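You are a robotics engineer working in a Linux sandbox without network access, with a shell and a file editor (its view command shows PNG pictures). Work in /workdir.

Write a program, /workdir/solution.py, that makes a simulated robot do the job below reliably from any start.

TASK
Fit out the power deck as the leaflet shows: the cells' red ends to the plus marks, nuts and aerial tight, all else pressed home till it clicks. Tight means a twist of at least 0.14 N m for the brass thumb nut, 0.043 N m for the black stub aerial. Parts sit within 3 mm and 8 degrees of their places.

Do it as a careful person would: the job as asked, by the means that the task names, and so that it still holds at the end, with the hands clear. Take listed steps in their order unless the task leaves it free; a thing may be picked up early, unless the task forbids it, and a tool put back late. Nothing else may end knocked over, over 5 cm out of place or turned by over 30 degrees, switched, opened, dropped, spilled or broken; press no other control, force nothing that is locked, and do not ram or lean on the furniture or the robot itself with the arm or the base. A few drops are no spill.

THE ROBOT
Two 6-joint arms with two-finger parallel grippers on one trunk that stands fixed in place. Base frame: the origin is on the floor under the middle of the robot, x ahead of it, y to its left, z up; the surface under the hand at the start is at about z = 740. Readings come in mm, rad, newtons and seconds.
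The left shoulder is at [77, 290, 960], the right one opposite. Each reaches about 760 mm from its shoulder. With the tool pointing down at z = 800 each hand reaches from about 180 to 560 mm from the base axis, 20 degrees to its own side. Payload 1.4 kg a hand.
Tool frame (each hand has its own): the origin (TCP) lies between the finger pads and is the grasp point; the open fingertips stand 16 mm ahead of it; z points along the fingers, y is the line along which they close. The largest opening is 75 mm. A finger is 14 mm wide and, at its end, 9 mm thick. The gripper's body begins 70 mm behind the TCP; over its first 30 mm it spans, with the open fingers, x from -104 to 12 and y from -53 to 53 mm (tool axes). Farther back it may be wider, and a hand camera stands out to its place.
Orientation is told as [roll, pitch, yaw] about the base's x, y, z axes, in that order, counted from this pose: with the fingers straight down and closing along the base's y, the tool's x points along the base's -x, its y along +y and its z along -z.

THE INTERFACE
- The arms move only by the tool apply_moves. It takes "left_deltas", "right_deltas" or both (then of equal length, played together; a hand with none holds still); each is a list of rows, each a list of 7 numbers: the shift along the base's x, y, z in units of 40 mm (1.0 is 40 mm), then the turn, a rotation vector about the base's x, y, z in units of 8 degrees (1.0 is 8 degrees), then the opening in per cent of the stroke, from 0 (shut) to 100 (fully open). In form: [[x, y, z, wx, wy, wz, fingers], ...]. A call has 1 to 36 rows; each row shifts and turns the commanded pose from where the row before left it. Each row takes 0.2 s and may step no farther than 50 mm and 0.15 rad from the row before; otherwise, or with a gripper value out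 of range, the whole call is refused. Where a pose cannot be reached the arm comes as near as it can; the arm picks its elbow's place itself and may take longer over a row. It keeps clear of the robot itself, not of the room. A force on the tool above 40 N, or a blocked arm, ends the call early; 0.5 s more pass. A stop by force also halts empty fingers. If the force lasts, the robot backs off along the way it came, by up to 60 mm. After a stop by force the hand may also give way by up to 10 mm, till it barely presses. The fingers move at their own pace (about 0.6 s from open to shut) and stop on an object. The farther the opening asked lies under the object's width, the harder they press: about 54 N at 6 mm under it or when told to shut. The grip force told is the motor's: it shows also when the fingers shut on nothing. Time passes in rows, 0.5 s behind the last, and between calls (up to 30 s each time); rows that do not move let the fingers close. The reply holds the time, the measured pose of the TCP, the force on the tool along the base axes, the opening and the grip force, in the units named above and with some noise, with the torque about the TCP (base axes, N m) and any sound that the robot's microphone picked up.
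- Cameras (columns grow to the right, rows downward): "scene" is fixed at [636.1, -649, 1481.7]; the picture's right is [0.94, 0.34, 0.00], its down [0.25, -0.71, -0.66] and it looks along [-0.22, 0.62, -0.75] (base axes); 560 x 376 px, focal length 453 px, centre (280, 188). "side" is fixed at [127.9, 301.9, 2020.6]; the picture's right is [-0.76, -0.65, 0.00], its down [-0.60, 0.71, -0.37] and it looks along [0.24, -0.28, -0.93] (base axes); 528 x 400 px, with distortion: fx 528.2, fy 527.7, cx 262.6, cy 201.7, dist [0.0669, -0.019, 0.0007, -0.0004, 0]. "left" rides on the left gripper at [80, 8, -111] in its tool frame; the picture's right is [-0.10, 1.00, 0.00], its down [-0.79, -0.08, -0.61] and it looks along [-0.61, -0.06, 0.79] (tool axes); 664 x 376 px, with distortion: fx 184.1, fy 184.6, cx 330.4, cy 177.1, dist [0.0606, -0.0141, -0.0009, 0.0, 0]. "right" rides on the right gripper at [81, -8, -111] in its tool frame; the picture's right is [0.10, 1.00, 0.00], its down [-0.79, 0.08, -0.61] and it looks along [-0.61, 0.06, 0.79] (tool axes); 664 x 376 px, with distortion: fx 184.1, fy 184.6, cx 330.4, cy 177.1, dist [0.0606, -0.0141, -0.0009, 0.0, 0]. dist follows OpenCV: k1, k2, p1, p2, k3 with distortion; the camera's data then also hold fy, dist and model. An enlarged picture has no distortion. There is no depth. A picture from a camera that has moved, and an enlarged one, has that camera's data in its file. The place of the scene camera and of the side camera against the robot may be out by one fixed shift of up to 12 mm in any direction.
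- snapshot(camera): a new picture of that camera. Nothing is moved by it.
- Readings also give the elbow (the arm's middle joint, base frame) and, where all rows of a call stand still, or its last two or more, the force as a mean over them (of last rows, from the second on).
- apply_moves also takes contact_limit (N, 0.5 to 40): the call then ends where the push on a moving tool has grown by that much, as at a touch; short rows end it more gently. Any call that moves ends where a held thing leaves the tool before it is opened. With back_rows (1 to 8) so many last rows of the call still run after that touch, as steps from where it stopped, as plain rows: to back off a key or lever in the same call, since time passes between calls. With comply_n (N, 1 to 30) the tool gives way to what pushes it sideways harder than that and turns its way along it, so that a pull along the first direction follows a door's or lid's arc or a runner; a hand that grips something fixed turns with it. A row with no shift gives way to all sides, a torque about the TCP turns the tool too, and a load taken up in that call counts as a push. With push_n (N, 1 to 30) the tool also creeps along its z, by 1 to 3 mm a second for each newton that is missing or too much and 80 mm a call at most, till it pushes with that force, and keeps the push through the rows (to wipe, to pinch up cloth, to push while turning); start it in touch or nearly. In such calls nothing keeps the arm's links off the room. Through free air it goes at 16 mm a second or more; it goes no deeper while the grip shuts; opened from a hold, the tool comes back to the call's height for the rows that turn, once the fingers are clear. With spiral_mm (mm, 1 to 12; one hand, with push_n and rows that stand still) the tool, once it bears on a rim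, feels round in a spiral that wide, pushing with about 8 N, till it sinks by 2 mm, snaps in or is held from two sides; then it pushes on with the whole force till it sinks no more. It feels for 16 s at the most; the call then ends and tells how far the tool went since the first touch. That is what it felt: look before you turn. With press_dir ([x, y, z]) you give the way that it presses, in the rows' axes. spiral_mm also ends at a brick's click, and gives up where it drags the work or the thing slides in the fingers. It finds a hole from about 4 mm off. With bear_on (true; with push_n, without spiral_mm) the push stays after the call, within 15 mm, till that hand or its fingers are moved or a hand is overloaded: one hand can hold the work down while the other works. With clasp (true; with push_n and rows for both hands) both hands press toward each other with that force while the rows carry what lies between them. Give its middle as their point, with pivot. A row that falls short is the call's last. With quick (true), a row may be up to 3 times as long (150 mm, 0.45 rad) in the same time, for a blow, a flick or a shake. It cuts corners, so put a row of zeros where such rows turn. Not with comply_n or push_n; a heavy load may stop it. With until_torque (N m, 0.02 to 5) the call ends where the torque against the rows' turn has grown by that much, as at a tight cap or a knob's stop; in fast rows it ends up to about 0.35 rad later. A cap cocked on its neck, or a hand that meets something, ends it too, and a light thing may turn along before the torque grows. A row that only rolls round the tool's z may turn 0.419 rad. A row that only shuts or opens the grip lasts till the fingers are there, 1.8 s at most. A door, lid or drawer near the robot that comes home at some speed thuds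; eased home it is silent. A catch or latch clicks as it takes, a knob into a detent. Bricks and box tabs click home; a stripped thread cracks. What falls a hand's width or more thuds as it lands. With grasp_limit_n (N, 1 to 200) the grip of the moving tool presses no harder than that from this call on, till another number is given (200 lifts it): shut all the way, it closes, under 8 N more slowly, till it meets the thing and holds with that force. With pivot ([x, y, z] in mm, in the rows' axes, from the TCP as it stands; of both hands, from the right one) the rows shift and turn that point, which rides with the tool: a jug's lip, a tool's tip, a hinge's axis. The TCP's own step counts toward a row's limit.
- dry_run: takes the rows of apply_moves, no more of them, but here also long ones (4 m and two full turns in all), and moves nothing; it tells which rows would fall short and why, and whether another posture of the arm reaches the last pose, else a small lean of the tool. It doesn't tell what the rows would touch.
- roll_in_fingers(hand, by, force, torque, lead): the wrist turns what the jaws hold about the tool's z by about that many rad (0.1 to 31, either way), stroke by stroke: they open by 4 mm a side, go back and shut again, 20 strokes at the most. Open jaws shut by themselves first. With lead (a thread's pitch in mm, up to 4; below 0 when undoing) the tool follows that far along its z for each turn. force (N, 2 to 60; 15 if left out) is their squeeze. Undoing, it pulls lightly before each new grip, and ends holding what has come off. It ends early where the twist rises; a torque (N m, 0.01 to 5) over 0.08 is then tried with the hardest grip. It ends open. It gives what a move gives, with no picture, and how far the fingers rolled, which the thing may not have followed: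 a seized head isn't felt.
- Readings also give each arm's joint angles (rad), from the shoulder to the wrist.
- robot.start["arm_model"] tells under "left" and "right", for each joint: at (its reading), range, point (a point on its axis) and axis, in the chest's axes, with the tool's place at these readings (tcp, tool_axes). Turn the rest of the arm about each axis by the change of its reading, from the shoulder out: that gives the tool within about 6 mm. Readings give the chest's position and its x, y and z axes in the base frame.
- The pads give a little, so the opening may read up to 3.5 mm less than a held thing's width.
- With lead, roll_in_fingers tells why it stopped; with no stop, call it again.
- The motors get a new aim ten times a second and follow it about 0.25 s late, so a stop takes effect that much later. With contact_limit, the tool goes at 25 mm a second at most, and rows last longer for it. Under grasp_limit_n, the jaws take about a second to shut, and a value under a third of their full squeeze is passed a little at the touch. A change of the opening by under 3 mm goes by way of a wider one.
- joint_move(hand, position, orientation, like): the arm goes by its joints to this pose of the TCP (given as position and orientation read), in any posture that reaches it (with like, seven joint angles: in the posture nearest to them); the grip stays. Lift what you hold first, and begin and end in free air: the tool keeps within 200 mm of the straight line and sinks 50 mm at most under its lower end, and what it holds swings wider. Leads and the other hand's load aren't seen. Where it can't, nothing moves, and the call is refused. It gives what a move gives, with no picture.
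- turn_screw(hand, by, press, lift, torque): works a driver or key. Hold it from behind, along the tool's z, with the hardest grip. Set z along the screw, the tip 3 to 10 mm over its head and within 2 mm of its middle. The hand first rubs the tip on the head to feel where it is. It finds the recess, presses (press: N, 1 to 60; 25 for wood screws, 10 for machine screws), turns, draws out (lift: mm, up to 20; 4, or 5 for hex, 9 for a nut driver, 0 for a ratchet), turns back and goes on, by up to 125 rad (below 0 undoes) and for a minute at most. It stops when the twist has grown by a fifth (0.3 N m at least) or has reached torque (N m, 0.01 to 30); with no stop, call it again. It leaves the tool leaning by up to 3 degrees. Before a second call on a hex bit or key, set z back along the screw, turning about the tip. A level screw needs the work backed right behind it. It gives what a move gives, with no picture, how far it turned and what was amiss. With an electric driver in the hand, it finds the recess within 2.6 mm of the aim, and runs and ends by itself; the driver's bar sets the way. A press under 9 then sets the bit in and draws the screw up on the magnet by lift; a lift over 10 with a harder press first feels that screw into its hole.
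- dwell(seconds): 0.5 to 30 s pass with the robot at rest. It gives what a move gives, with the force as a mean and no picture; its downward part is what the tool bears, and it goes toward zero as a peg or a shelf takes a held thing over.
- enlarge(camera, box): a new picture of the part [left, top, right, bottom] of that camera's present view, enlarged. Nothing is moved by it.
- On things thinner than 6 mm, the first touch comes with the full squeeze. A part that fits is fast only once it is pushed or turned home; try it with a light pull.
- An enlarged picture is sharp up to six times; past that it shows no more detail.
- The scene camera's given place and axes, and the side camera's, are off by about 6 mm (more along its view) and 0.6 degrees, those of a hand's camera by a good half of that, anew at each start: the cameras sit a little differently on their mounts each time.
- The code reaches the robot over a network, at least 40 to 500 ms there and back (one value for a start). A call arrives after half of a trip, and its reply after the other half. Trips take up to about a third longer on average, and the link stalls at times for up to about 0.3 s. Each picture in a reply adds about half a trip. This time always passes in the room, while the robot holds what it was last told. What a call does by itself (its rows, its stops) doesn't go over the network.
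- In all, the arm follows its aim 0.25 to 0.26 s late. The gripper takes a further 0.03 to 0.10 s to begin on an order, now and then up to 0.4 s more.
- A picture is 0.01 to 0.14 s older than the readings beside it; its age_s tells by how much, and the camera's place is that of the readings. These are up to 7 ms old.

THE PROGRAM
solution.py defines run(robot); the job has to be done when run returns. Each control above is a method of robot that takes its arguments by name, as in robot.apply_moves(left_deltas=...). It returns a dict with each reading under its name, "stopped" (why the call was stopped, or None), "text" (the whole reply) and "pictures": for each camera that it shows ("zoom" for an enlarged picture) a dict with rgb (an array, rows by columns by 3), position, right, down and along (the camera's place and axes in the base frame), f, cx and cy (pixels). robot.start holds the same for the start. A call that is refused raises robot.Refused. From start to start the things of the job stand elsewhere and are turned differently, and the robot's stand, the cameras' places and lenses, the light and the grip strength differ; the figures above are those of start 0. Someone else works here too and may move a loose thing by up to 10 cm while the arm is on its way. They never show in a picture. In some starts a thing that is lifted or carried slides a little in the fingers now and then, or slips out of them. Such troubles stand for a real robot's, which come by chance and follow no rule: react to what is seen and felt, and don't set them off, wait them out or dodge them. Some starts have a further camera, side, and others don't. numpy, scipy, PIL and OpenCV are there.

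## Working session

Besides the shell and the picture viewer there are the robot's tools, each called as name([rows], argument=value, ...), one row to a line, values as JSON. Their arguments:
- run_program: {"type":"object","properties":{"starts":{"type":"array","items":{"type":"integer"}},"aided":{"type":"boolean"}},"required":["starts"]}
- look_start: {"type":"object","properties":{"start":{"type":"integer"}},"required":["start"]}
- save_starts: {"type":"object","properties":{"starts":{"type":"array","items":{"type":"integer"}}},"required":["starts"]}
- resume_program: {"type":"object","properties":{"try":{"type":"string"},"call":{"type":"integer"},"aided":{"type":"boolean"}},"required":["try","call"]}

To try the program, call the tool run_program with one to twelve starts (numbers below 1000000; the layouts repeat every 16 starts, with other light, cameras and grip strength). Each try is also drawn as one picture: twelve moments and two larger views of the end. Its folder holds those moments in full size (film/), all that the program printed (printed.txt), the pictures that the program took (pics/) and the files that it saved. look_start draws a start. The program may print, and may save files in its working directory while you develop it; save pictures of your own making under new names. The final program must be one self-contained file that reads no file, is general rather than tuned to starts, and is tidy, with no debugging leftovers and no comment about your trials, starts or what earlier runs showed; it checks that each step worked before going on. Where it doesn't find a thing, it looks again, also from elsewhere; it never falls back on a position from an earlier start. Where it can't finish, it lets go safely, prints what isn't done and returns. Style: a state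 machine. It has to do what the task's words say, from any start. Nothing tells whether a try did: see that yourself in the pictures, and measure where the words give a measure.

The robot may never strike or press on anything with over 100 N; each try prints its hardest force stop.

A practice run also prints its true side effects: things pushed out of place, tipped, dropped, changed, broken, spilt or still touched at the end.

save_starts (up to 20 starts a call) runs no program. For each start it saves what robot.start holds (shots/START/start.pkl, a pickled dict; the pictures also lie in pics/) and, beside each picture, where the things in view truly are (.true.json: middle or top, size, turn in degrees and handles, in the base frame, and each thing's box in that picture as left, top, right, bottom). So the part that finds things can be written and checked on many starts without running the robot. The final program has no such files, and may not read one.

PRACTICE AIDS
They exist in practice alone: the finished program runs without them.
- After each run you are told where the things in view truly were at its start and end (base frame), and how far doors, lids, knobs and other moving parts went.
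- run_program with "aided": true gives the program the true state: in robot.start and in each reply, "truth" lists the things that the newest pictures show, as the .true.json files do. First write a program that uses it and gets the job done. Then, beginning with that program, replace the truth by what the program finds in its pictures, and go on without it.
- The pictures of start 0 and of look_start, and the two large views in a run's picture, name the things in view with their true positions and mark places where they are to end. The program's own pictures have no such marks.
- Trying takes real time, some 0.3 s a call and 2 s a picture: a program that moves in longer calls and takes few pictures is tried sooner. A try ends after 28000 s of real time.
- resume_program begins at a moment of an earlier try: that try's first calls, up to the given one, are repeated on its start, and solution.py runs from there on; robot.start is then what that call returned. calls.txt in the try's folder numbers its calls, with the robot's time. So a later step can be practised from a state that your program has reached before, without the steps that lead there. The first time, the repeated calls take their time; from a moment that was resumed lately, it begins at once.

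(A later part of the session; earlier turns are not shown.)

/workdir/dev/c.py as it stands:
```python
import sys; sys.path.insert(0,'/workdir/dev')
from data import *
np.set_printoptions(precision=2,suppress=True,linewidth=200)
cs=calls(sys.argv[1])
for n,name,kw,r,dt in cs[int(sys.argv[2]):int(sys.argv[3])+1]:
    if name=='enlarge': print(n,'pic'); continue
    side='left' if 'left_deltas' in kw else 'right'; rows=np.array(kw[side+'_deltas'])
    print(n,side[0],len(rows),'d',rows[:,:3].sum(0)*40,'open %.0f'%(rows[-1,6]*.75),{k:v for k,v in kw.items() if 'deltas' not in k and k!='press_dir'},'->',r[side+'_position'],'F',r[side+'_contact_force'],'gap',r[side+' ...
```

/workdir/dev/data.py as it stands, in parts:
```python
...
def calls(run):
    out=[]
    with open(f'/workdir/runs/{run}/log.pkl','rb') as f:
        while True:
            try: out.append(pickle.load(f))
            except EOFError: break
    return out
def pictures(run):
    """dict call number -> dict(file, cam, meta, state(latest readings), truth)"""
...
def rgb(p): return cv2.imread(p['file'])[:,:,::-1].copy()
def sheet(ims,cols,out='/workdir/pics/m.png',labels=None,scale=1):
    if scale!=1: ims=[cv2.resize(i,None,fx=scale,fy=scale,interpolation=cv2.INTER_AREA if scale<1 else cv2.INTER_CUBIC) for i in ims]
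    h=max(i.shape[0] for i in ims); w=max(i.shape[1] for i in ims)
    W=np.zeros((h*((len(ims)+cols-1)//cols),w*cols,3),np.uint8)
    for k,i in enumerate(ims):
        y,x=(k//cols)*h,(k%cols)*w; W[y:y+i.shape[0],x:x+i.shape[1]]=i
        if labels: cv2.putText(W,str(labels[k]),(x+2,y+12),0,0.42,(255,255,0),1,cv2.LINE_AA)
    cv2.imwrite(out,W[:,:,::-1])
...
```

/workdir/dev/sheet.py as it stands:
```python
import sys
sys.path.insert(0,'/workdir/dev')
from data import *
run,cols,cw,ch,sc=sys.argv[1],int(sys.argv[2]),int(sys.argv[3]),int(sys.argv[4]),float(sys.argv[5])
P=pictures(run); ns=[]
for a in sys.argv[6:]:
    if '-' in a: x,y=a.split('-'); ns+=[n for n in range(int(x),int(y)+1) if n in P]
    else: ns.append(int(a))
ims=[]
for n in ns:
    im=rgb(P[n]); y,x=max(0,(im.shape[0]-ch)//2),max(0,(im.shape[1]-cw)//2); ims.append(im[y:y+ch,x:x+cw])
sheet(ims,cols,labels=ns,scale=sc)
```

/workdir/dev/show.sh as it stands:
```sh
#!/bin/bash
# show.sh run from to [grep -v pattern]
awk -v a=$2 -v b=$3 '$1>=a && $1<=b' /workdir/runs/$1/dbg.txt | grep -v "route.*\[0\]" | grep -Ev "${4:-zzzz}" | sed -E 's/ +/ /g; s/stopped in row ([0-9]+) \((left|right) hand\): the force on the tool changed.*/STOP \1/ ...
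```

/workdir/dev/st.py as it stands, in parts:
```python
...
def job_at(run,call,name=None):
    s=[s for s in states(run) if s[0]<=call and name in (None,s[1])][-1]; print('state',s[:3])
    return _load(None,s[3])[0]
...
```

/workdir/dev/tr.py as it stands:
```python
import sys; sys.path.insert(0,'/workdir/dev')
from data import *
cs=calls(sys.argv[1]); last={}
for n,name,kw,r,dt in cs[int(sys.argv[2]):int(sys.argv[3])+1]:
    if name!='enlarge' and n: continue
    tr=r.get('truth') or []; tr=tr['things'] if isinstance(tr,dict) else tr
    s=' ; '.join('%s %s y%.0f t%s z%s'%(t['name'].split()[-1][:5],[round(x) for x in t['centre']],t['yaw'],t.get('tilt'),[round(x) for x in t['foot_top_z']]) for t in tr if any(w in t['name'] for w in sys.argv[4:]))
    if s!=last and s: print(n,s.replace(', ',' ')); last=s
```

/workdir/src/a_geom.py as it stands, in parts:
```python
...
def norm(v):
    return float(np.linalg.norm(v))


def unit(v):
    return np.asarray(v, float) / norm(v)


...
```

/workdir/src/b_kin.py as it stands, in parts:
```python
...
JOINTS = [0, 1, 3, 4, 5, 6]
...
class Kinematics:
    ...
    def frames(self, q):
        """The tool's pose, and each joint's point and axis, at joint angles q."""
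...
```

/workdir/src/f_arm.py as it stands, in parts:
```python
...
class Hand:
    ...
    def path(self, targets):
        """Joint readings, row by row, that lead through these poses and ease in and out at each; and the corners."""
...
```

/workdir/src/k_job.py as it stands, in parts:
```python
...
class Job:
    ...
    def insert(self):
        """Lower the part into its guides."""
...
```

```bash
cd /workdir; export OPENBLAS_NUM_THREADS=1; python3 dev/c.py 021_start118 477 483; W=170 dev/show.sh 021_start118 752 775 'sight|route|push |   stroke' | cut -c1-150;  python3 dev/c.py 021_start118 758 770; python3 dev/sheet.py 021_start118 2 664 376 0.8 476 478 757 759 2>&1 | tail -1
```

```text
477 r 6 d [ -11.37  -45.8  -115.86] open 30 {} -> [231.6, -79.7, 792.5] F [-0.4, 0.3, 0.5] gap 29.5 0.0  
478 pic
479 r 3 d [ -3.22  -3.95 -21.96] open 30 {} -> [229.3, -83.8, 770.0] F [-0.9, 0.5, 0.8] gap 29.5 0.1  
480 r 1 d [-0.97 -0.46 -3.85] open 30 {} -> [228.0, -83.3, 768.0] F [0.7, -0.5, 6.7] gap 29.3 0.0  
481 r 1 d [-0.1   0.21  4.12] open 30 {} -> [228.3, -83.2, 769.2] F [1.7, 1.4, 1.8] gap 29.3 0.1  
482 r 1 d [0. 0. 0.] open 30 {'grasp_limit_n': 200} -> [228.3, -83.3, 769.1] F [0.9, 0.9, 1.0] gap 29.3 0.1  
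483 r 3 d [ 4.41  4.06 19.46] open 30 {} -> [232.8, -78.6, 788.4] F [1.0, -0.1, -1.2] gap 29.6 0.0  
753 said snap
753 pressed True -0.9 [-2. 1.8 10.7]
757 result red fuse 0.65 [0.49 0.11 0.61] [-0.3 0.2 0.49] True
757 == choose t 1540.7 cpu 353
759 observe right [ 117.44 -105.64 3.17] [('relay', 0.85), ('blue fuse', 0.35)]
759 plan relay right tilt 7.5 cost 1.31 seat [ 22. -17. 1.7] width 15.8 [-3.59 -2.21 30.71] 0.3
761 close 0.8 0.87 [ 0.38 -1.02 0.02 -2.37 -0.72 0.99] lowest -0.29
767 pick miss [-0.28 -0.05 -0.29] touch False False gap 14.8 [0.18 0.41 0.23]
769 said stopped in row 24 (right hand): the held thing left the tool; the commanded pose is now th thud
769 TROUBLE Trouble('a part slipped out of the fingers')
772 observe right [ 75. -60. -9.] [('blue fuse', 0.48), ('arming link', 0.91)]
774 observe right [ 35. -10. -9.] [('blue fuse', 0.46), ('arming link', 0.9)]
758 r 11 d [-76.09 -62.26 109.71] open 12 {} -> [251.6, -177.9, 912.8] F [-1.7, -0.4, -0.5] gap 11.6 0.0  
759 pic
760 r 9 d [ -27.    -40.72 -110.67] open 29 {} -> [222.7, -218.9, 803.3] F [1.6, 0.7, -0.1] gap 28.5 0.2  
761 pic
762 r 3 d [ -3.09  -1.5  -20.17] open 29 {} -> [220.0, -220.1, 782.5] F [0.4, 1.2, -0.2] gap 28.5 0.0  
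763 r 1 d [-0.34 -0.38 -3.99] open 29 {} -> [220.0, -220.2, 779.2] F [0.0, 0.3, 1.3] gap 28.5 0.0  
764 r 1 d [-0.52 -0.47 -3.93] open 29 {} -> [219.8, -220.8, 775.3] F [-0.6, 0.6, 0.4] gap 28.5 0.0  
765 r 1 d [-0.69 -0.47 -3.94] open 29 {} -> [219.6, -220.3, 771.0] F [0.2, -1.1, 1.2] gap 28.5 0.0  
766 r 1 d [-0.63 -0.66 -2.47] open 29 {} -> [218.7, -221.4, 768.9] F [0.1, -0.7, 1.0] gap 28.5 0.0  
767 r 1 d [0. 0. 0.] open 0 {'grasp_limit_n': 200} -> [218.9, -221.9, 768.7] F [0.1, 0.4, 0.0] gap 14.8 60.2  
768 r 4 d [ 0.22 -0.26 25.25] open 0 {} -> [218.7, -222.1, 793.2] F [0.6, 0.6, -2.3] gap 14.7 60.4  
769 r 36 d [110.85  45.56  66.8 ] open 0 {} -> [244.7, -181.9, 846.7] F [1.9, 0.5, 0.2] gap 0.0 46.0 stopped in row 24 (right hand): the held thing left the tool; the comm thud
770 r 3 d [ 0.09 -0.21 25.15] open 0 {} -> [243.4, -182.5, 871.6] F [0.8, 0.5, -1.2] gap 0.0 46.0  
```

```bash
cd /workdir; grep -h -c "left the tool" runs/0{17,18,19,21}_*/dbg.txt | tr '\n' ' '; echo; grep "left the tool" runs/0{17,18,19,21}_*/dbg.txt | sed -E 's/runs.//; s/.dbg.txt//; s/ +said stopped in//; s/: the held.*now th//' | head -20; echo; W=170 dev/show.sh 021_start114 185 200 'sight|route|push |   stroke' | cut -c1-150;  W=170 dev/show.sh 021_start114 355 400 'sight|route|push |   stroke' | cut -c1-170; python3 dev/c.py 021_start114 372 381
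```

```text
0 0 1 1 3 0 0 0 0 0 1 0 1 0 0 0 0 0 0 0 0 0 0 0 1 1 0 1 0 0 1 3 2 1 4 0 
017_start19:379    said ['stopped in row 4 (left hand)e measured one']
017_start22:389    said ['stops so far: 1, the hardest at 40 N', 'stopped in row 1 (left hand)e measured one']
018_start64:265 row 22 (right hand) 
018_start64:356 row 19 (left hand)e 
018_start64:365 row 28 (left hand)e 
018_start70:375 row 2 (right hand)e 
018_start73:228 row 14 (right hand) thud, thud
021_start112:263 row 26 (right hand) 
021_start113:94 row 13 (left hand)e 
021_start115:319 row 29 (left hand)e thud
021_start118:769 row 24 (right hand) thud
021_start119:210 row 17 (left hand)e 
021_start119:215 row 26 (left hand)e 
021_start119:862 row 31 (left hand)e 
021_start121:134 row 17 (right hand) 
021_start121:368 row 13 (right hand) thud
021_start123:636 row 1 (right hand)e 
021_start124:257 row 29 (left hand)e 
021_start124:261 row 29 (left hand)e 
021_start124:265 row 16 (left hand)e 

186 tighten twist 0.295 0.28 T [ 0.04 -0.17 0.37] F [-0.1 -1.7 4.1]
187 tighten twist 0.355 0.3 T [-0.07 -0.12 0.34] F [-2.2 0.8 0.3]
191 result thumb nut 0.65 [ 0.1 0.08 -0.68] [ 0.66 0.67 -0.14] True
192 board 0.91 1498 [-0.52 -0.98 0.13 0.12 0.08 -0.34] [-0.53 -0.92]
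192 == choose t 520.5 cpu 114
194 observe left [-158.5 -90.37 0.16] [('thumb nut', 1.0), ('relay', 1.0), ('red fuse', 0.92), ('receiver', 0.85)]
194 plan thumb nut right tilt 0.0 cost 0.49 seat [98. 0. 9.7] width 22.2 [-0. 0. 28.] 0.3
198 close 0.76 0.95 [4.38 8.93 0.51 0.4 0.01 4.75] lowest 0.48
198 TROUBLE Trouble('a pose is out of reach')
198 == choose t 547.4 cpu 120
359 at [ 0.18 -0.23 5.39] [-0.26 -0.11 0.21] F [-0.5 0.1 6.3] lag [ 0.5 0.76 -2.32]
363 said snap
363 pressed True 0.08 [0.2 0.5 6.9]
367 result cell 0.81 [ 0.53 0.16 -0.04] [0.75 0.98 0.16] True
367 == choose t 927.5 cpu 186
370 observe right [284.17 319.74 -3.32] [('clamp', 0.79)]
370 plan clamp right tilt 30.0 cost 6.86 seat [-88. 0. 23.3] width 16.0 [ 7.15 0.64 20.55] 0.3
372 close 0.83 0.99 [ 4.24 -2.66 -2.68 -0.41 -0.03 2.75] lowest 1.04
378 said stopped in row 1 (right hand): the force on the tool passed its limit at 40 N (the reading 
378 TROUBLE Trouble('stopped in row 1 (right hand): the force on the tool passed its limit at 40 N (the readings are from after the stop); the commanded pose is now the m
379 said stopped in row 3 (right hand): the force on the tool passed its limit at 40 N (the reading 
379 TROUBLE Trouble('stopped in row 3 (right hand): the force on the tool passed its limit at 40 N (the readings are from after the stop); the commanded pose is now the m
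380 said stopped in row 3 (right hand): the force on the tool passed its limit at 40 N (the reading 
380 TROUBLE Trouble('stopped in row 3 (right hand): the force on the tool passed its limit at 40 N (the readings are from after the stop); the commanded pose is now the m
381 said stopped in row 4 (right hand): the force on the tool passed its limit at 40 N (the reading 
381 TROUBLE Trouble('stopped in row 4 (right hand): the force on the tool passed its limit at 40 N (the readings are from after the stop); the commanded pose is now the m
382 said stopped in row 4 (right hand): the force on the tool passed its limit at 40 N (the reading 
382 TROUBLE Trouble('stopped in row 4 (right hand): the force on the tool passed its limit at 40 N (the readings are from after the stop); the commanded pose is now the m
383 said stopped in row 4 (right hand): the force on the tool passed its limit at 40 N (the reading 
383 TROUBLE Trouble('stopped in row 4 (right hand): the force on the tool passed its limit at 40 N (the readings are from after the stop); the commanded pose is now the m
384 said stopped in row 5 (right hand): the force on the tool passed its limit at 40 N (the reading 
384 TROUBLE Trouble('stopped in row 5 (right hand): the force on the tool passed its limit at 40 N (the readings are from after the stop); the commanded pose is now the m
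384 == choose t 970.1 cpu 190
386 observe right [284.06 320.56 -2.42] []
388 observe right [275. 295. -9.] [('clamp', 0.82)]
388 == choose t 977.4 cpu 194
390 observe right [279.38 362.18 -1.43] [('clamp', 0.91)]
390 no plan clamp [ 678.86 -240.88 751.5 2.84 -1.35 -0. ]
390 == choose t 982.1 cpu 197
392 observe right [283.88 310.43 -2.8 ] [('clamp', 0.86)]
392 plan clamp right tilt 48.75 cost 14.93 seat None width 16.0 [ 8.48 -0. 16.49] 0.3
394 close 0.77 0.96 [-1.31 0.23 -1.61 -0.69 -0.71 -1.33] lowest 1.25
398 pick miss [ -5.42 -3.01 -10.32] touch True True gap 27.2 [-0.9 -0.1 2.2]
400 == choose t 1003.3 cpu 201
372 pic
373 r 6 d [ 13.97  -2.33 -20.11] open 28 {} -> [690.7, -243.9, 789.8] F [-6.1, -0.7, 1.0] gap 28.1 0.1  
374 r 1 d [-0.75  0.15 -1.26] open 28 {} -> [688.2, -243.6, 785.2] F [-5.2, 0.1, -0.2] gap 28.1 0.0  
375 r 1 d [0.32 0.19 1.1 ] open 28 {} -> [688.4, -243.8, 786.0] F [1.8, 1.0, -0.1] gap 28.1 0.1  
376 r 2 d [ 2.5   1.29 -2.88] open 28 {} -> [691.5, -242.1, 784.1] F [-4.4, -0.5, 0.8] gap 28.1 0.1  
377 r 2 d [ 1.85  1.78 -3.21] open 28 {} -> [698.6, -240.3, 786.2] F [-22.5, -1.0, 6.5] gap 28.1 0.3  
378 r 1 d [5.37 0.15 6.14] open 28 {} -> [693.2, -243.0, 774.0] F [-3.7, -0.8, -2.4] gap 28.1 0.1 stopped in row 1 (right hand): the force on the tool passed its limit  
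379 r 3 d [-0.14 -0.2  24.98] open 28 {} -> [688.5, -243.4, 794.8] F [5.4, -0.2, -0.3] gap 28.1 0.1 stopped in row 3 (right hand): the force on the tool passed its limit  
380 r 3 d [-0.19 -0.2  24.96] open 28 {} -> [678.3, -244.1, 797.8] F [-1.2, 0.5, -1.3] gap 28.1 0.1 stopped in row 3 (right hand): the force on the tool passed its limit  
381 r 4 d [-0.23 -0.2  24.95] open 28 {} -> [668.6, -244.5, 800.5] F [-7.3, -1.2, -1.1] gap 28.1 0.0 stopped in row 4 (right hand): the force on the tool passed its limit  
```

```bash
cd /workdir; export OPENBLAS_NUM_THREADS=1; python3 dev/tr.py 021_start114 0 420 'cell clamp' | cut -c1-200; cat src/b_kin.py | sed -n 8,80p; cat dev/fake.py | head -120; ls dev
```

```text
0 clamp [697 -243 745] y129 t0 z[740 751]
386 clamp [699 -243 745] y128 t0 z[740 751]
UPRIGHT = np.array([0, 0, 90, 90, 90, 0]) * DEG


class Kinematics:
    """Forward and inverse kinematics of one arm, from the robot's own arm model."""

    def __init__(self, start, side):
        model = start['arm_model'][side]
        chest = pose(start['chest position'])
        at = np.array(model['at'])[JOINTS]
        self.limits = np.array(model['range'])[JOINTS]
        self.points, self.axes = [], []
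        link = chest
        for point, axis, turn in zip(np.array(model['point'])[JOINTS], np.array(model['axis'])[JOINTS], UPRIGHT - at):
            self.points.append(apply(link, point))
            self.axes.append(np.round(link[:3, :3] @ unit(axis)))
            link = link @ turned_about(point, rot(unit(axis) * turn))
        self.points, self.axes = np.array(self.points), np.array(self.axes)
        self.tcp = pose(apply(link, model['tcp']), TOOL_DOWN)
        self.foot = np.r_[self.points[0, :2], 0.0]
        wrist = np.r_[self.points[5, :2], self.points[4, 2]]
        self.wrist_in_tool = apply(inv(self.tcp), wrist)
        self.wrist_drop = self.points[3, 2] - wrist[2]

    def frames(self, q):
        """The tool's pose, and each joint's point and axis, at joint angles q."""
        link, points, axes = np.eye(4), [], []
        for point, axis, turn in zip(self.points, self.axes, q - UPRIGHT):
            points.append(apply(link, point))
            axes.append(link[:3, :3] @ axis)
            link = link @ turned_about(point, rot(axis * turn))
        return link @ self.tcp, np.array(points), np.array(axes)

    def forward(self, q):
        return self.frames(q)[0]

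    def inverse(self, tool):
        """Joint angles for a tool pose, or None where the wrist is too far out."""
        wrist = apply(tool, self.wrist_in_tool) - self.foot
        azimuth = math.atan2(wrist[1], wrist[0])
        turn = rot_z(-azimuth) @ tool[:3, :3] @ TOOL_DOWN
        pitch = math.atan2(turn[0, 2], turn[2, 2])
        lean = -math.asin(np.clip(turn[1, 2], -1, 1))
        roll = math.atan2(turn[1, 0], turn[1, 1])
        shoulder, elbow, knuckle = ((p - self.foot)[[0, 2]] for p in self.points[1:4])
        reach = np.array([norm(wrist[:2]) + self.wrist_drop * math.sin(pitch),
                          wrist[2] + self.wrist_drop * math.cos(pitch)]) - shoulder
        upper, fore = elbow - shoulder, knuckle - elbow
        a, b, c = norm(upper), norm(fore), norm(reach)
        if not abs(a - b) + 20 < c < a + b - 0.5:
            return None
        rise = math.atan2(reach[1], reach[0])
        q2 = math.atan2(upper[1], upper[0]) - rise - math.acos((a * a + c * c - b * b) / (2 * a * c))
        q23 = math.atan2(fore[1], fore[0]) - rise + math.acos((b * b + c * c - a * a) / (2 * b * c))
        return UPRIGHT + [azimuth * self.axes[0, 2], q2, q23 - q2, pitch - q23,
                          lean * self.axes[4, 0], roll * self.axes[5, 2]]

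    def margin(self, q):
        """How far the nearest joint is from its end; the elbow must also stay bent."""
        room = np.minimum(q - self.limits[:, 0], self.limits[:, 1] - q)
        return float(min(room.min(), q[2] - 0.36))

    def length(self, start, end):
        """How many rows at full pace the way by the joints takes."""
        poses = [self.forward(start + (end - start) * share) for share in np.linspace(0, 1, 7)]
        steps = np.array([difference(a, b) for a, b in zip(poses, poses[1:])])
        return 6 * max(np.linalg.norm(steps[:, :3], axis=1).max() / 42, np.linalg.norm(steps[:, 3:], axis=1).max() / 0.13)
# logic test without the simulator: the world is as the program believes it
import sys,os; os.makedirs('/tmp/fake',exist_ok=True)
exec(open('/workdir/dev/st.py').read()); import json,time
LAY={int(k):v for k,v in json.load(open('/workdir/dev/layouts.json')).items()}
DK={n:(380,40,-90) for n in range(16)}; DK.update({0:(380,-60,-90),6:(330,-110,-90),9:(380,-110,-90),12:(346,262,-45),**{k:(330,-10,-90) for k in (3,4,10,11,15)}})
NAMES={'green main board':BOARD,'brass thumb nut':NUT,'teal round cell':CELL,'orange cell clamp':CLAMP,'finned motor driver':DRIVER,'green charger module':CHARGER,'red fuse':RED_FUSE,'blue fuse':BLUE_FUSE,'black relay':RELAY,'grey radio receiver':RECEIVER,'black stub aerial':AERIAL,'yellow arming link':LINK}
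OUT=[]
def log(*a):
    if a[0] in ('plan','replan','pivot','TROUBLE','no plan','  span') or os.environ.get('V'): OUT.append(' '.join(str(round(x,1)) if isinstance(x,float) else str(x) for x in a))
class Fake:
    class Refused(Exception): pass
    def __init__(s,n):
        s.start=pickle.load(open(f'/workdir/shots/{n}/start.pkl','rb')); s.r={k:v for k,v in s.start.items() if k!='pictures'}; s.calls=s.rows=0; s.turned=0
        s.aim={h:tool_pose(s.r[h+'_position'],s.r[h+'_orientation']) for h in ('left','right')}
    def apply_moves(s,grasp_limit_n=None,**kw):
        (k,rows),=kw.items(); h=k[:-7]; hand=[x for x in s.job.hands if x.side==h][0]; job=s.job; s.calls+=1; s.rows+=len(rows); before=s.aim[h]
        for r in rows:
            assert norm(r[:3])*40<=50 and norm(r[3:6])*8*DEG<=.15,r
            s.aim[h]=moved(s.aim[h],np.r_[np.array(r[:3])*40,np.array(r[3:6])*8*DEG])
            if hand.kinematics.inverse(s.aim[h]) is None: OUT.append('UNREACHABLE ROW')
        p=s.aim[h].copy(); low=apply(p,gripper(20).corners)[:,2].min()-TABLE_Z; rep=dict(s.r,stopped=None,text=''); gap=rows[-1][6]*.75
        if hand.held:
            w=p@hand.held.pose; low=min(low,hand.held.kind.lowest(w)-TABLE_Z)
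            if job.move.seat is not None and norm((w-job.move.goal)[:2,3])<4: low=min(low,(w-job.move.goal)[2,3]-(4.5 if hand.held.kind is NUT else 2.5)*bool(hand.held.kind.thread))
            if s.state=='gauge': low=min(low,(w-job.move.goal)[2,3])
        if gap==0 and s.state!='push_home': gap=job.move.grasp.width-1
        s.r['t']+=1.2+.2*len(rows)
        push=max(0,-low); p[2,3]+=push*(1-.16*2.2); T=0.04
        if push>3 and hand.held and hand.held.kind.clicks and not job.clicked and job.move.seat: rep['heard']='snap'
        if s.state=='screw' and rows[-1][6]==0:
            s.turned-=sum(r[5] for r in rows)*8*DEG
            if s.turned>12: T=0.4 if s.turned>17 else .15; p=turned_about(p[:3,3],rot_z(T/10))@p
        elif s.state!='screw': s.turned=0
        s.r.update({h+'_position':p[:3,3].tolist(),h+'_orientation':Rotation.from_matrix(p[:3,:3]@TOOL_DOWN).as_euler('xyz').tolist(),h+'_finger_gap':gap,h+'_contact_force':[0,0,2.2*push],h+'_wrist_torque':[0,0,T]})
        rep.update(s.r); return rep
class V: camera=np.eye(4); blockers=[]
Bench.view=lambda s,hand,*a,**k:V; Bench.observe=Bench.measure_board=lambda *a:None
class Match:
    def __init__(s,view,thing,*a,**k):
        s.thing=Thing(thing.kind,thing.pose); s.agreement=s.score=s.support=.9; s.fit=s
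        if JOB[0].move.stroke and JOB[0].move.hand.held : s.support=-apart(thing.pose,JOB[0].move.hand.tool@inv(JOB[0].move.stroke.after))
JOB=[None]
def world(n):
    r=Fake(n); job=JOB[0]=r.job=Job(r); x,y,a=DK[n]; b=job.bench=Bench(pose([x,y,749],rot_z(a*DEG))); L=apply(inv(b.deck),b.places)
    for h in job.hands: h.model.sightings=[(0,)]*(5 if n!=12 or h.side=='left' else 0)
    b.ceiling[(L[...,1]<280)&(L[...,1]>-140)&(L[...,0]>-310)&(L[...,0]<330)]=0; b.seen[:]=True
    for t in LAY[n]:
        if t['name'] in NAMES:
            K=NAMES[t['name']]; p=pose([*t['centre'][:2],TABLE_Z],rot_z(t['yaw']*DEG))@K.usual.rest
            if K is CELL: p[2,3]+=t['foot_top_z'][0]-740
            b.things.append(Thing(K,p)); b.ceiling[np.linalg.norm((b.places-t['centre'])[...,:2],axis=2)<K.radius+40]=0
    only=os.environ.get('ONLY')
    if only:
        first=min(i for i,s in enumerate(SEATS) if any(w in s.kind.name for w in only.split(',')))
        for s in SEATS[:first]: b.things.remove(b.loose(s.kind)[0]); b.set_fitted(s,b.goal(s))
        Job.empty_seats=property(lambda j:[s for s in SEATS if s not in j.bench.fitted and any(w in s.kind.name for w in only.split(','))])
    job.sought={}; return r,job
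def go(r,job):
    state=job.choose
    while state:
        r.state=getattr(state,'__name__','recover')
        try: state=state()
        except Trouble as e: OUT.append('in '+r.state); state=functools.partial(job.recover,e)
def brief():
    import re
    s=' | '.join(OUT); OUT.clear()
    s=re.sub(r'plan (?:\w+ )?(\w{3,4})\w* ([lr])\w+ tilt ([\d.]+) cost ([\d.]+) seat (None)?[^|]*',lambda m:'%s %s%.0f(%s)%s '%(m[1],m[2].upper(),float(m[3]),m[4],'>' if m[5] else ''),s)
    s=re.sub(r'pivot wall \[ *([-\d.]+) +([-\d.]+)[^]]*\] lean ([\d.]+) slant ([-\d.]+) by ([\d.]+)[^|]*',lambda m:'P%.0f,%.0f/%.0f/%.0f '%(float(m[1]),float(m[2]),float(m[3]),float(m[5])),s)
    s=re.sub(r'replan tilt ([\d.]+) cost ([\d.]+) (None)?[^|]*',lambda m:'r%.0f(%s)%s '%(float(m[1]),m[2],'>' if m[3] else ''),s)
    return re.sub(r'  span (\d+) \d+',r's\1',s).replace('| ','')
if __name__=='__main__':
  for n in map(int,sys.argv[1:]):
    r,job=world(n); t=time.time(); go(r,job); print(n,'\n'.join(OUT) if os.environ.get('V') else brief(),'calls',r.calls,'rows',r.rows,'t',round(r.r['t']),job.failure,len(job.empty_seats),'%.0fs'%(time.time()-t),flush=True)
ba.py
base.py
bias.py
c.py
cal.py
data.py
det.py
e1.py
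e2.py
e3.py
e4.py
e5.py
e6.py
e7.py
e8.py
e9.py
ed.py
fake.py
fit_fingers.py
fit_parts.py
fit_tips.py
fv.py
held.py
hf.py
hg.py
kin_data.pkl
kin_err.py
kin_fit.py
kin_test.py
lag.py
lag2.py
lag3.py
lay.py
layouts.json
log.py
m_deck.py
m_parts.py
mk.sh
mos.py
ob.py
obs018.pkl
par_aerial.json
par_board.json
par_cell.json
par_charger.json
par_clamp.json
par_deck.json
par_driver.json
par_finger.json
par_fuse.json
par_link.json
par_nut.json
par_receiver.json
par_relay.json
plan.py
plot.py
prof.py
pv.py
sb.py
sheet.py
show.sh
st.py
stiff.py
sum.py
sv.py
t.py
t1.py
t2.py
t3.py
tr.py
v.py
var.py
views_aerial.pkl
views_board.pkl
views_cell.pkl
views_charger.pkl
views_clamp.pkl
views_deck.pkl
views_deck2.pkl
views_driver.pkl
views_fuse.pkl
views_link.pkl
views_nut.pkl
views_receiver.pkl
views_relay.pkl
wrap.py
x_run.py
```

```bash
cd /workdir; export OPENBLAS_NUM_THREADS=1; cat > /tmp/a.py <<'E'
exec(open('/workdir/dev/st.py').read())
cs=calls('021_start114')
for n in range(371,385):
    r=cs[n][3]
    if 'right_joint angles' in r: print(n,np.array(r['right_joint angles'])[JOINTS],r['right_contact_force'])
j=job_at('021_start114',372); k=j.hands[1].kinematics; print(k.limits.T); print(k.points)
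for q3 in (0.2,.3,.4,.5,.6,.7,.8):
    _,p,_=k.frames(np.array([0,1,q3,0,0,0])); a,b=p[2]-p[1],p[3]-p[2]; print(q3,np.degrees(np.arccos(unit(a)@unit(b))).round(1),norm(a+b).round(1))
# force noise vs q3 for free moves over all runs
import glob
rows=[]
for run in glob.glob('/workdir/runs/021_*'):
    for n,name,kw,r,dt in calls(run.split('/')[-1]):
        if name=='apply_moves':
            s='left' if 'left_deltas' in kw else 'right'; rows.append((r[s+'_joint angles'][3],norm(r[s+'_contact_force'][:2]),abs(r[s+'_contact_force'][2]),len(kw[s+'_deltas'])))
rows=np.array(rows); rows=rows[rows[:,3]>=2]
for lo in np.arange(.1,1.2,.1):
    m=(rows[:,0]>=lo)&(rows[:,0]<lo+.1)
    if m.any(): print(round(lo,1),m.sum(),np.percentile(rows[m,1],[50,90,100]),np.percentile(rows[m,2],[50,90]))
E
python3 /tmp/a.py
```

```text
371 [ 0.09  1.15  0.82  0.55  1.43 -0.46] [-4.6, 0.0, 0.5]
373 [ 0.08  1.29  0.62  0.62  1.4  -0.5 ] [-6.1, -0.7, 1.0]
374 [ 0.08  1.29  0.63  0.62  1.4  -0.5 ] [-5.2, 0.1, -0.2]
375 [ 0.08  1.29  0.62  0.62  1.4  -0.5 ] [1.8, 1.0, -0.1]
376 [ 0.08  1.32  0.57  0.64  1.4  -0.5 ] [-4.4, -0.5, 0.8]
377 [ 0.08  1.35  0.53  0.63  1.4  -0.5 ] [-22.5, -1.0, 6.5]
378 [ 0.08  1.36  0.53  0.64  1.41 -0.5 ] [-3.7, -0.8, -2.4]
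379 [ 0.08  1.32  0.53  0.7   1.41 -0.5 ] [5.4, -0.2, -0.3]
380 [ 0.08  1.31  0.52  0.76  1.41 -0.5 ] [-1.2, 0.5, -1.3]
381 [ 0.08  1.29  0.54  0.8   1.41 -0.5 ] [-7.3, -1.2, -1.1]
382 [ 0.08  1.28  0.53  0.85  1.41 -0.5 ] [4.9, 0.2, 0.3]
383 [ 0.08  1.26  0.54  0.88  1.41 -0.5 ] [5.0, 0.2, 0.7]
384 [ 0.08  1.27  0.52  0.95  1.41 -0.5 ] [-3.7, -1.0, -3.4]
state (372, 'pick', 'clamp')
[[-2.58 -1.54  0.03 -1.54  0.03 -2.06]
 [ 3.02  2.06  3.05  1.54  3.11  2.06]]
[[  60.   -299.9   919.2 ]
 [  79.99 -299.93  960.1 ]
 [  80.02 -299.85 1224.09]
 [ 325.03 -299.87 1284.1 ]
 [ 364.51 -299.91 1210.08]
 [ 324.98 -299.84 1174.8 ]]Traceback (most recent call last):
  File "/tmp/a.py", line 8, in <module>
    _,p,_=k.frames(np.array([0,1,q3,0,0,0])); a,b=p[2]-p[1],p[3]-p[2]; print(q3,np.degrees(np.arccos(unit(a)@unit(b))).round(1),norm(a+b).round(1))
                                                                                                                                ^^^^^^^^^^^^^^^
AttributeError: 'float' object has no attribute 'round'
```

```bash
cd /workdir; export OPENBLAS_NUM_THREADS=1; (python3 dev/fake.py 0 1 2 3 4 5 6 7 > /tmp/f0.txt 2>&1 &) ; python3 dev/fake.py 8 9 10 11 12 13 14 15 > /tmp/f1.txt 2>&1; sleep 20; cat /tmp/f0.txt /tmp/f1.txt | cut -c1-700
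```

```text
0 boar L22(2.3) nut R0(0.4) s29 nut R38(4.1)> nut R0(0.4) s29 cell L0(0.1) cell L8(0.1) clam R0(0.0) char R0(0.5) driv R0(0.0) driv R0(0.1) fuse R128(11.0)> fuse R41(4.0) P0,-55/35/35 r4(0.7) fuse R90(7.2)> fuse R41(3.9) P0,-55/35/35 r4(0.7) rela R8(0.3) rece L0(5.2)> rece L0(2.2) link R0(0.0) aeri R30(3.4)> aeri R0(0.1) s30 calls 605 rows 2858 t 1298 None 0 43s
1 boar L0(0.5) nut L0(0.4) s28 nut L0(0.4) s29 cell R22(1.1) cell L22(1.8) clam R15(0.7) char R8(1.0) driv R0(0.0) driv L0(0.1) fuse R98(7.0)> fuse L41(3.4) P0,-55/35/35 r4(0.5) fuse L41(3.9) P0,-55/35/35 r4(0.7) rela R0(0.2) rece L0(2.2) link R0(1.1) aeri R15(3.4)> aeri L0(0.1) s29 calls 546 rows 2883 t 1232 None 0 28s
2 boar L0(0.5) nut L0(0.4) s28 nut L0(0.4) s29 cell R22(1.1) cell L8(0.1) clam R45(13.4)> clam L0(0.0) char L0(3.6) driv L0(0.0) driv L0(0.1) fuse R90(7.3)> fuse L41(3.4) P0,-55/35/35 r4(0.4) fuse L75(6.1) P115,-46/45/45 r28(1.9) P115,-46/25/25 r5(0.7) rela L0(0.2) rece L15(3.0) link R0(0.0) aeri R30(3.4)> aeri L0(0.1) s29 calls 572 rows 2903 t 1267 None 0 42s
3 boar L0(0.5) nut L15(3.9)> nut L34(4.0)> nut R0(0.4) s30 nut R0(0.4) s30 cell L8(0.1) cell L0(1.1) clam R8(0.5) char R0(0.5) driv R8(0.1) driv R0(0.1) fuse R52(4.3) P115,-46/45/45 r6(0.7) fuse R90(7.2)> fuse L41(3.9) P0,-55/35/35 r4(0.7) rela L0(0.2) rece L0(2.2) link R0(0.0) aeri R30(3.4)> aeri R0(0.1) s29 calls 598 rows 2842 t 1286 None 0 56s
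4 boar L0(0.5) nut R0(0.4) s30 nut L0(0.4) s30 cell L45(3.5)> cell L15(3.7)> cell L0(0.1) cell L8(0.1) clam R0(0.0) char R0(0.5) driv R15(0.6) driv R0(0.1) fuse R68(6.7) P115,-46/45/45 r20(1.7) fuse R90(7.2)> fuse L41(3.9) P0,-55/35/35 r4(0.7) rela R8(0.3) rece L0(3.5) link R0(0.0) aeri R0(1.2) s29 calls 583 rows 2869 t 1273 None 0 33s
5 boar L22(2.3) nut L0(0.4) s29 nut L38(4.1)> nut R0(0.4) s29 cell R22(1.1) cell L8(0.1) clam R0(3.7)> clam R15(0.7) char L0(0.5) driv R0(0.0) driv R22(1.5) fuse L52(4.1) P0,-55/45/45 r6(0.7) fuse R98(7.5)> fuse R41(3.9) P0,-55/35/35 r4(0.7) rela L0(0.2) rece L8(2.4) link L52(3.5)> link R0(0.0) aeri R0(0.1) s29 calls 578 rows 3030 t 1300 None 0 38s
6 boar L15(1.4) nut R0(0.4) s30 nut R0(0.4) s29 cell L8(2.1) cell L0(0.1) clam R8(0.6) char R0(0.5) driv R8(0.5) driv R0(0.1) fuse L128(10.0)> fuse R41(3.8) P0,-55/35/35 r4(0.6) fuse R120(8.3)> fuse R41(3.9) P0,-55/35/35 r4(0.7) rela R0(0.2) rece L8(0.9) link R0(0.0) aeri R0(0.1) s30 calls 600 rows 3051 t 1330 None 0 34s
8 boar L0(0.5) nut L0(0.4) s28 nut L0(0.4) s29 cell L8(1.8) cell R22(1.1) clam R15(0.7) char L0(0.5) driv R8(0.1) driv R0(0.1) fuse L90(6.8)> fuse L41(3.4) P0,-55/35/35 r4(0.4) fuse L90(7.2)> fuse R41(3.9) P0,-55/35/35 r4(0.7) rela R0(0.2) rece L30(2.3) link R0(0.0) aeri R0(0.1) s29 calls 547 rows 2744 t 1205 None 0 38s
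9 boar L30(3.2) nut R0(0.4) s29 nut R0(0.4) s30 cell R22(1.1) cell R22(1.4) clam R0(1.7) char R30(4.3)> char R0(0.5) driv R0(0.0) driv R0(0.1) fuse R98(7.1)> fuse R41(3.5) P-0,-55/35/35 r4(0.6) fuse R41(3.9) P-0,-55/35/35 r4(0.7) rela R0(0.2) rece L22(2.3) link R0(0.0) aeri R0(0.1) s30 calls 554 rows 2561 t 1177 None 0 22s
10 boar L22(2.3) nut L15(3.9)> nut L15(3.9)> nut R0(0.4) s30 nut L0(0.4) s30 cell R22(1.1) cell L8(0.1) clam R8(2.7) char R8(0.9) driv R0(0.0) driv R0(0.1) fuse R56(5.2) P115,-46/45/45 r9(1.2) fuse R68(5.9) P115,-46/45/45 r20(1.8) P115,-46/15/15 r8(0.8) rela R0(0.2) rece R0(5.4)> rece L0(2.2) link R22(1.3) aeri R0(0.1) s29 calls 594 rows 3041 t 1321 None 0 45s
11 boar L0(0.5) nut R0(0.4) s30 nut L0(0.4) s30 cell L0(0.7) cell L8(3.8)> cell L8(0.1) clam R8(2.8) char R0(0.5) driv R0(0.0) driv R0(0.1) fuse L41(3.4) P0,-55/35/35 r4(0.5) fuse R56(4.6) P115,-46/45/45 r9(0.8) rela R22(1.5) rece L8(5.3)> rece L0(2.2) link R22(1.3) aeri R0(0.1) s29 calls 574 rows 3053 t 1299 None 0 31s
12 boar L0(0.5) nut L0(0.4) s29 nut L0(0.4) s29 cell L49(3.3)> cell L0(0.1) cell L8(0.1) clam L0(0.0) char L8(1.0) driv L0(0.0) driv L0(0.1) fuse L90(6.8)> fuse L41(3.4) P0,-55/35/35 r4(0.69277287) fuse L98(15.9)> fuse L41(3.9) P0,-55/35/35 r4(0.6986697) rela L30(2.8) rece L8(3.3) link L22(1.3) aeri L0(0.2) s29 calls 573 rows 2706 t 1229 None 0 27s
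13 boar L0(0.5) nut L0(0.4) s29 nut L0(0.4) s29 cell R38(3.3)> cell R22(1.1) cell L8(0.1) clam R15(0.7) char R8(1.3) driv R0(0.0) driv R0(0.1) fuse L75(9.2)> fuse L41(3.4) P0,-55/35/35 r4(0.5) fuse L68(6.9) P106,-55/55/55 r14(1.0) rela R0(0.2) rece L0(2.2) link R0(0.0) aeri R0(0.1) s29 calls 541 rows 2667 t 1183 None 0 32s
14 boar L0(0.5) nut L0(0.4) s28 nut L34(4.1)> nut R0(0.4) s29 cell R22(1.8) cell L0(0.8) clam R38(2.8) char L0(0.5) driv R52(3.4)> driv R0(0.0) driv L0(0.1) fuse L68(5.2) P115,-46/45/45 r20(1.3) fuse L90(16.1)> fuse R41(3.9) P0,-55/35/35 r4(0.7) rela R0(0.2) rece L0(2.2) link R0(0.0) aeri R0(0.1) s29 calls 566 rows 2961 t 1271 None 0 39s
15 boar L0(0.5) nut R0(0.4) s30 nut L0(0.4) s30 cell L0(0.1) cell R0(3.1)> cell L8(0.1) clam R0(0.0) char R0(0.5) driv L0(0.2) driv L0(0.1) fuse L52(5.4) P0,-55/45/45 r6(0.7) fuse R41(4.8) P0,-55/35/35 r4(0.7) rela R0(0.2) rece L15(2.7) link R0(0.0) aeri R0(0.1) s29 calls 546 rows 2774 t 1210 None 0 28s
```

```bash
cd /workdir; export OPENBLAS_NUM_THREADS=1; cat > /tmp/a.py <<'E'
exec(open('/workdir/dev/st.py').read())
import glob
rows=[]
for run in glob.glob('/workdir/runs/021_*'):
    for n,name,kw,r,dt in calls(run.split('/')[-1]):
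        if name=='apply_moves':
            s='left' if 'left_deltas' in kw else 'right'; rows.append((r[s+'_joint angles'][3],norm(r[s+'_contact_force'][:2]),abs(r[s+'_contact_force'][2]),len(kw[s+'_deltas'])))
            if any('out of reach' in k for k in r) or 'passed its limit' in (r['stopped'] or ''): print(run[-3:],n,s,np.array(r[s+'_joint angles'])[JOINTS],r[s+'_position'],len(kw[s+'_deltas']),[ (k[:40],str(r[k])[:150]) for k in r if 'out of reach' in k] or 'FORCE')
rows=np.array(rows); rows=rows[rows[:,3]>=2]
for lo in np.arange(.1,1.2,.1):
    m=(rows[:,0]>=lo)&(rows[:,0]<lo+.1)
    if m.any(): print(round(lo,1),m.sum(),np.percentile(rows[m,1],[50,90,100]),np.percentile(rows[m,2],[50,90]))
E
python3 /tmp/a.py | cut -c1-260; grep -h -B3 "out of reach')\|fell short" runs/021_*/dbg.txt | grep -v "sight\|route" | cut -c1-150
```

```text
123 644 right [ 0.26  0.52  2.08  0.87  0.97 -2.05] [307.1, -169.8, 782.2] 3 [('right hand out of reach, approached as f', 'row 2 (row 2: joint 6 at its end (1 is at the shoulder); short by 8.0 mm and 0.087 rad)')]
116 350 left [0.48 1.21 0.75 0.94 1.49 2.05] [560.5, -22.1, 791.4] 3 [('left hand out of reach, approached as fa', 'row 3 (row 3: joint 6 at its end (1 is at the shoulder); short by 6.0 mm and 0.035 rad)')]
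114 378 right [ 0.08  1.36  0.53  0.64  1.41 -0.5 ] [693.2, -243.0, 774.0] 1 FORCE
114 379 right [ 0.08  1.32  0.53  0.7   1.41 -0.5 ] [688.5, -243.4, 794.8] 3 FORCE
114 380 right [ 0.08  1.31  0.52  0.76  1.41 -0.5 ] [678.3, -244.1, 797.8] 3 FORCE
114 381 right [ 0.08  1.29  0.54  0.8   1.41 -0.5 ] [668.6, -244.5, 800.5] 4 FORCE
114 382 right [ 0.08  1.28  0.53  0.85  1.41 -0.5 ] [661.4, -244.9, 806.9] 4 FORCE
114 383 right [ 0.08  1.26  0.54  0.88  1.41 -0.5 ] [653.7, -245.8, 807.7] 5 FORCE
114 384 right [ 0.08  1.27  0.52  0.95  1.41 -0.5 ] [641.2, -246.3, 807.1] 5 FORCE
124 397 left [-1.01  0.2   2.59  0.32  0.98 -1.53] [224.3, 455.6, 773.4] 2 [('left hand out of reach, approached as fa', "row 2 (row 2: the arm would meet the robot's body; short by 6.0 mm and 0.0 rad)")]
121 269 right [ 0.34  0.52  1.93  0.6   1.5  -0.42] [379.1, -194.1, 796.6] 1 FORCE
121 881 right [0.3  0.64 1.66 0.94 1.51 0.34] [372.1, -175.7, 819.7] 1 FORCE
121 888 right [0.29 0.66 1.63 0.93 1.51 0.34] [384.0, -176.1, 818.3] 1 FORCE
121 895 right [0.29 0.66 1.64 0.95 1.49 0.34] [375.2, -175.7, 816.9] 1 FORCE
121 923 right [ 0.43  0.46  1.93  0.69  1.47 -1.1 ] [380.6, -176.5, 814.5] 1 FORCE
121 930 right [0.27 0.4  2.03 0.7  1.6  1.86] [380.6, -173.8, 815.2] 2 FORCE
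121 938 right [ 0.46  0.47  1.93  0.71  1.55 -1.07] [378.0, -180.9, 814.4] 1 FORCE
121 946 right [0.25 0.4  2.05 0.68 1.55 1.84] [380.1, -170.7, 815.2] 1 FORCE
121 954 right [ 0.46  0.48  1.91  0.72  1.55 -1.06] [378.3, -180.4, 814.0] 1 FORCE
121 962 right [0.25 0.41 2.04 0.69 1.54 1.83] [379.6, -171.0, 814.3] 1 FORCE
0.3 4 [2.03 3.34 3.8 ] [1.1  1.82]
0.4 13 [3.11 4.64 5.26] [0.7 1.8]
0.5 51 [ 3.61  5.19 22.52] [0.6 1.5]
0.6 94 [3.06 5.16 6.53] [0.5 1.3]
0.7 146 [2.77 5.04 5.99] [0.6 1.6]
0.8 164 [2.81 5.09 6.08] [0.65 1.3 ]
0.9 172 [2.46 4.44 6.22] [0.5 1.4]
1.0 171 [2.28 4.28 5.46] [0.5 1.3]
1.1 197 [1.92 4.08 5.46] [0.6  1.44]
583 close 0.71 0.94 [ 0.99  0.05  1.83 15.16  0.5   1.45] lowest -0.25
583 TROUBLE Trouble('a pose is out of reach')
--
601 close 0.64 0.89 [ 1.34  0.13  1.83 15.14  0.38  1.37] lowest -0.18
601 TROUBLE Trouble('a pose is out of reach')
--
495 held 0.66 0.79 [-0.47  0.01 -0.22  0.01 -2.43  0.03] 12.3 False
495 align [ 1.51  1.04  2.3  -0.12 -2.79  0.19] [0. 0.]
495 TROUBLE Trouble('a pose is out of reach')
--
198 close 0.76 0.95 [4.38 8.93 0.51 0.4  0.01 4.75] lowest 0.48
198 TROUBLE Trouble('a pose is out of reach')
--
963 close 0.7 0.79 [11.71  6.36  4.86  3.33  0.82 -5.17] lowest 4.47
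963 TROUBLE Trouble('a pose is out of reach')
--
481 close 0.84 0.9 [-2.93  1.5   0.91 -0.78  8.34  5.82] lowest 1.19
481 TROUBLE Trouble('a pose is out of reach')
--
745 close 0.98 0.98 [ 3.03  3.6  -2.64  2.23 -0.98  0.36] lowest -2.75
753 pick miss [ 0.23  0.44 -0.35] touch False False gap 14.7 [0.87 0.42 2.29]
753 TROUBLE Trouble('a pose is out of reach')
--
471 held 0.8 0.87 [-2.74  0.23  0.17 -0.78 -5.72  0.01] 12.7 False
471 align [ 2.98 -0.93 11.73  0.47 -5.6   0.32] [0. 0.]
471 TROUBLE Trouble('a pose is out of reach')
--
1073 observe right [108.91 142.23  22.19] [('aerial', 0.9)]
1073 plan aerial right tilt 0.0 cost 0.15 seat [ 9.   0.  15.1] width 13.8 [-0.   0.  26.5] 0.3
1074 TROUBLE Trouble('the arm fell short')
1075 == choose  t 2089.2 cpu 633
1076 TROUBLE Trouble('the arm fell short')
```

```bash
cd /workdir; export OPENBLAS_NUM_THREADS=1; python3 - <<'E'
import cv2,numpy as np,glob,sys
sys.path.insert(0,'dev')
from data import *
P=pictures('021_start114')
ims=[cv2.imread('runs/021_start114/pics/000_scene.png')[:,:,::-1]]+[rgb(P[n]) for n in (370,372,390)]
sheet(ims,2,scale=.9)
cs=calls('021_start114')
print(cs[378][3]['text'][:900]); print(cs[380][3]['text'][:600])
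E
tail -5 runs/021_start114/printed.txt
```

```text
t: 960.5
left_position: [226.4, 417.9, 1003.8]
left_orientation: [-0.024, 0.052, 0.503]
left_contact_force: [0.5, -1.1, -0.5]
left_wrist_torque: [-0.01, -0.02, -0.01]
left_finger_gap: 23.0
left_grip_force: 0.1
left_joint angles: [-0.609, -0.042, 0.0, 1.784, 1.456, 1.552, -0.108]
left_elbow: [66.5, 305.4, 1229.0]
right_position: [693.2, -243.0, 774.0]
right_orientation: [-0.194, -0.599, 0.693]
right_contact_force: [-3.7, -0.8, -2.4]
right_wrist_torque: [-0.03, -0.03, -0.03]
right_finger_gap: 28.1
right_grip_force: 0.1
right_joint angles: [0.08, 1.36, 0.0, 0.534, 0.641, 1.408, -0.503]
right_elbow: [335.2, -278.7, 1015.0]
right joints allow a turn about the tool's z of: [0.524, -1.571]
chest position: [0.0, 0.1, 960.1]
chest axes: [[1.0, 0.0, -0.0001], [0.0, 1.0, 0.0], [0.0001, 0.0, 1.0]]
stops so far: 1, the hardest at 40 N
stopped in row 1 (right hand): the force on the tool passed its li
t: 963.5
left_position: [226.4, 417.9, 1003.8]
left_orientation: [-0.024, 0.052, 0.503]
left_contact_force: [-0.1, -0.3, -0.4]
left_wrist_torque: [-0.02, 0.06, -0.03]
left_finger_gap: 23.0
left_grip_force: 0.1
left_joint angles: [-0.609, -0.042, 0.0, 1.784, 1.456, 1.552, -0.106]
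left_elbow: [66.5, 305.4, 1229.0]
right_position: [678.3, -244.1, 797.8]
right_orientation: [-0.154, -0.553, 0.674]
right_contact_force: [-1.2, 0.5, -1.3]
right_wrist_torque: [-0.01, 0.05, 0.0]
right_finger_gap: 28.1
right_grip_force: 0.1
right_joint angles: [0.08, 1.309, 0.0, 0.522, 0.761, 1.407, -0.503]
right_elbow: 
skip: many tries
END None 0
```

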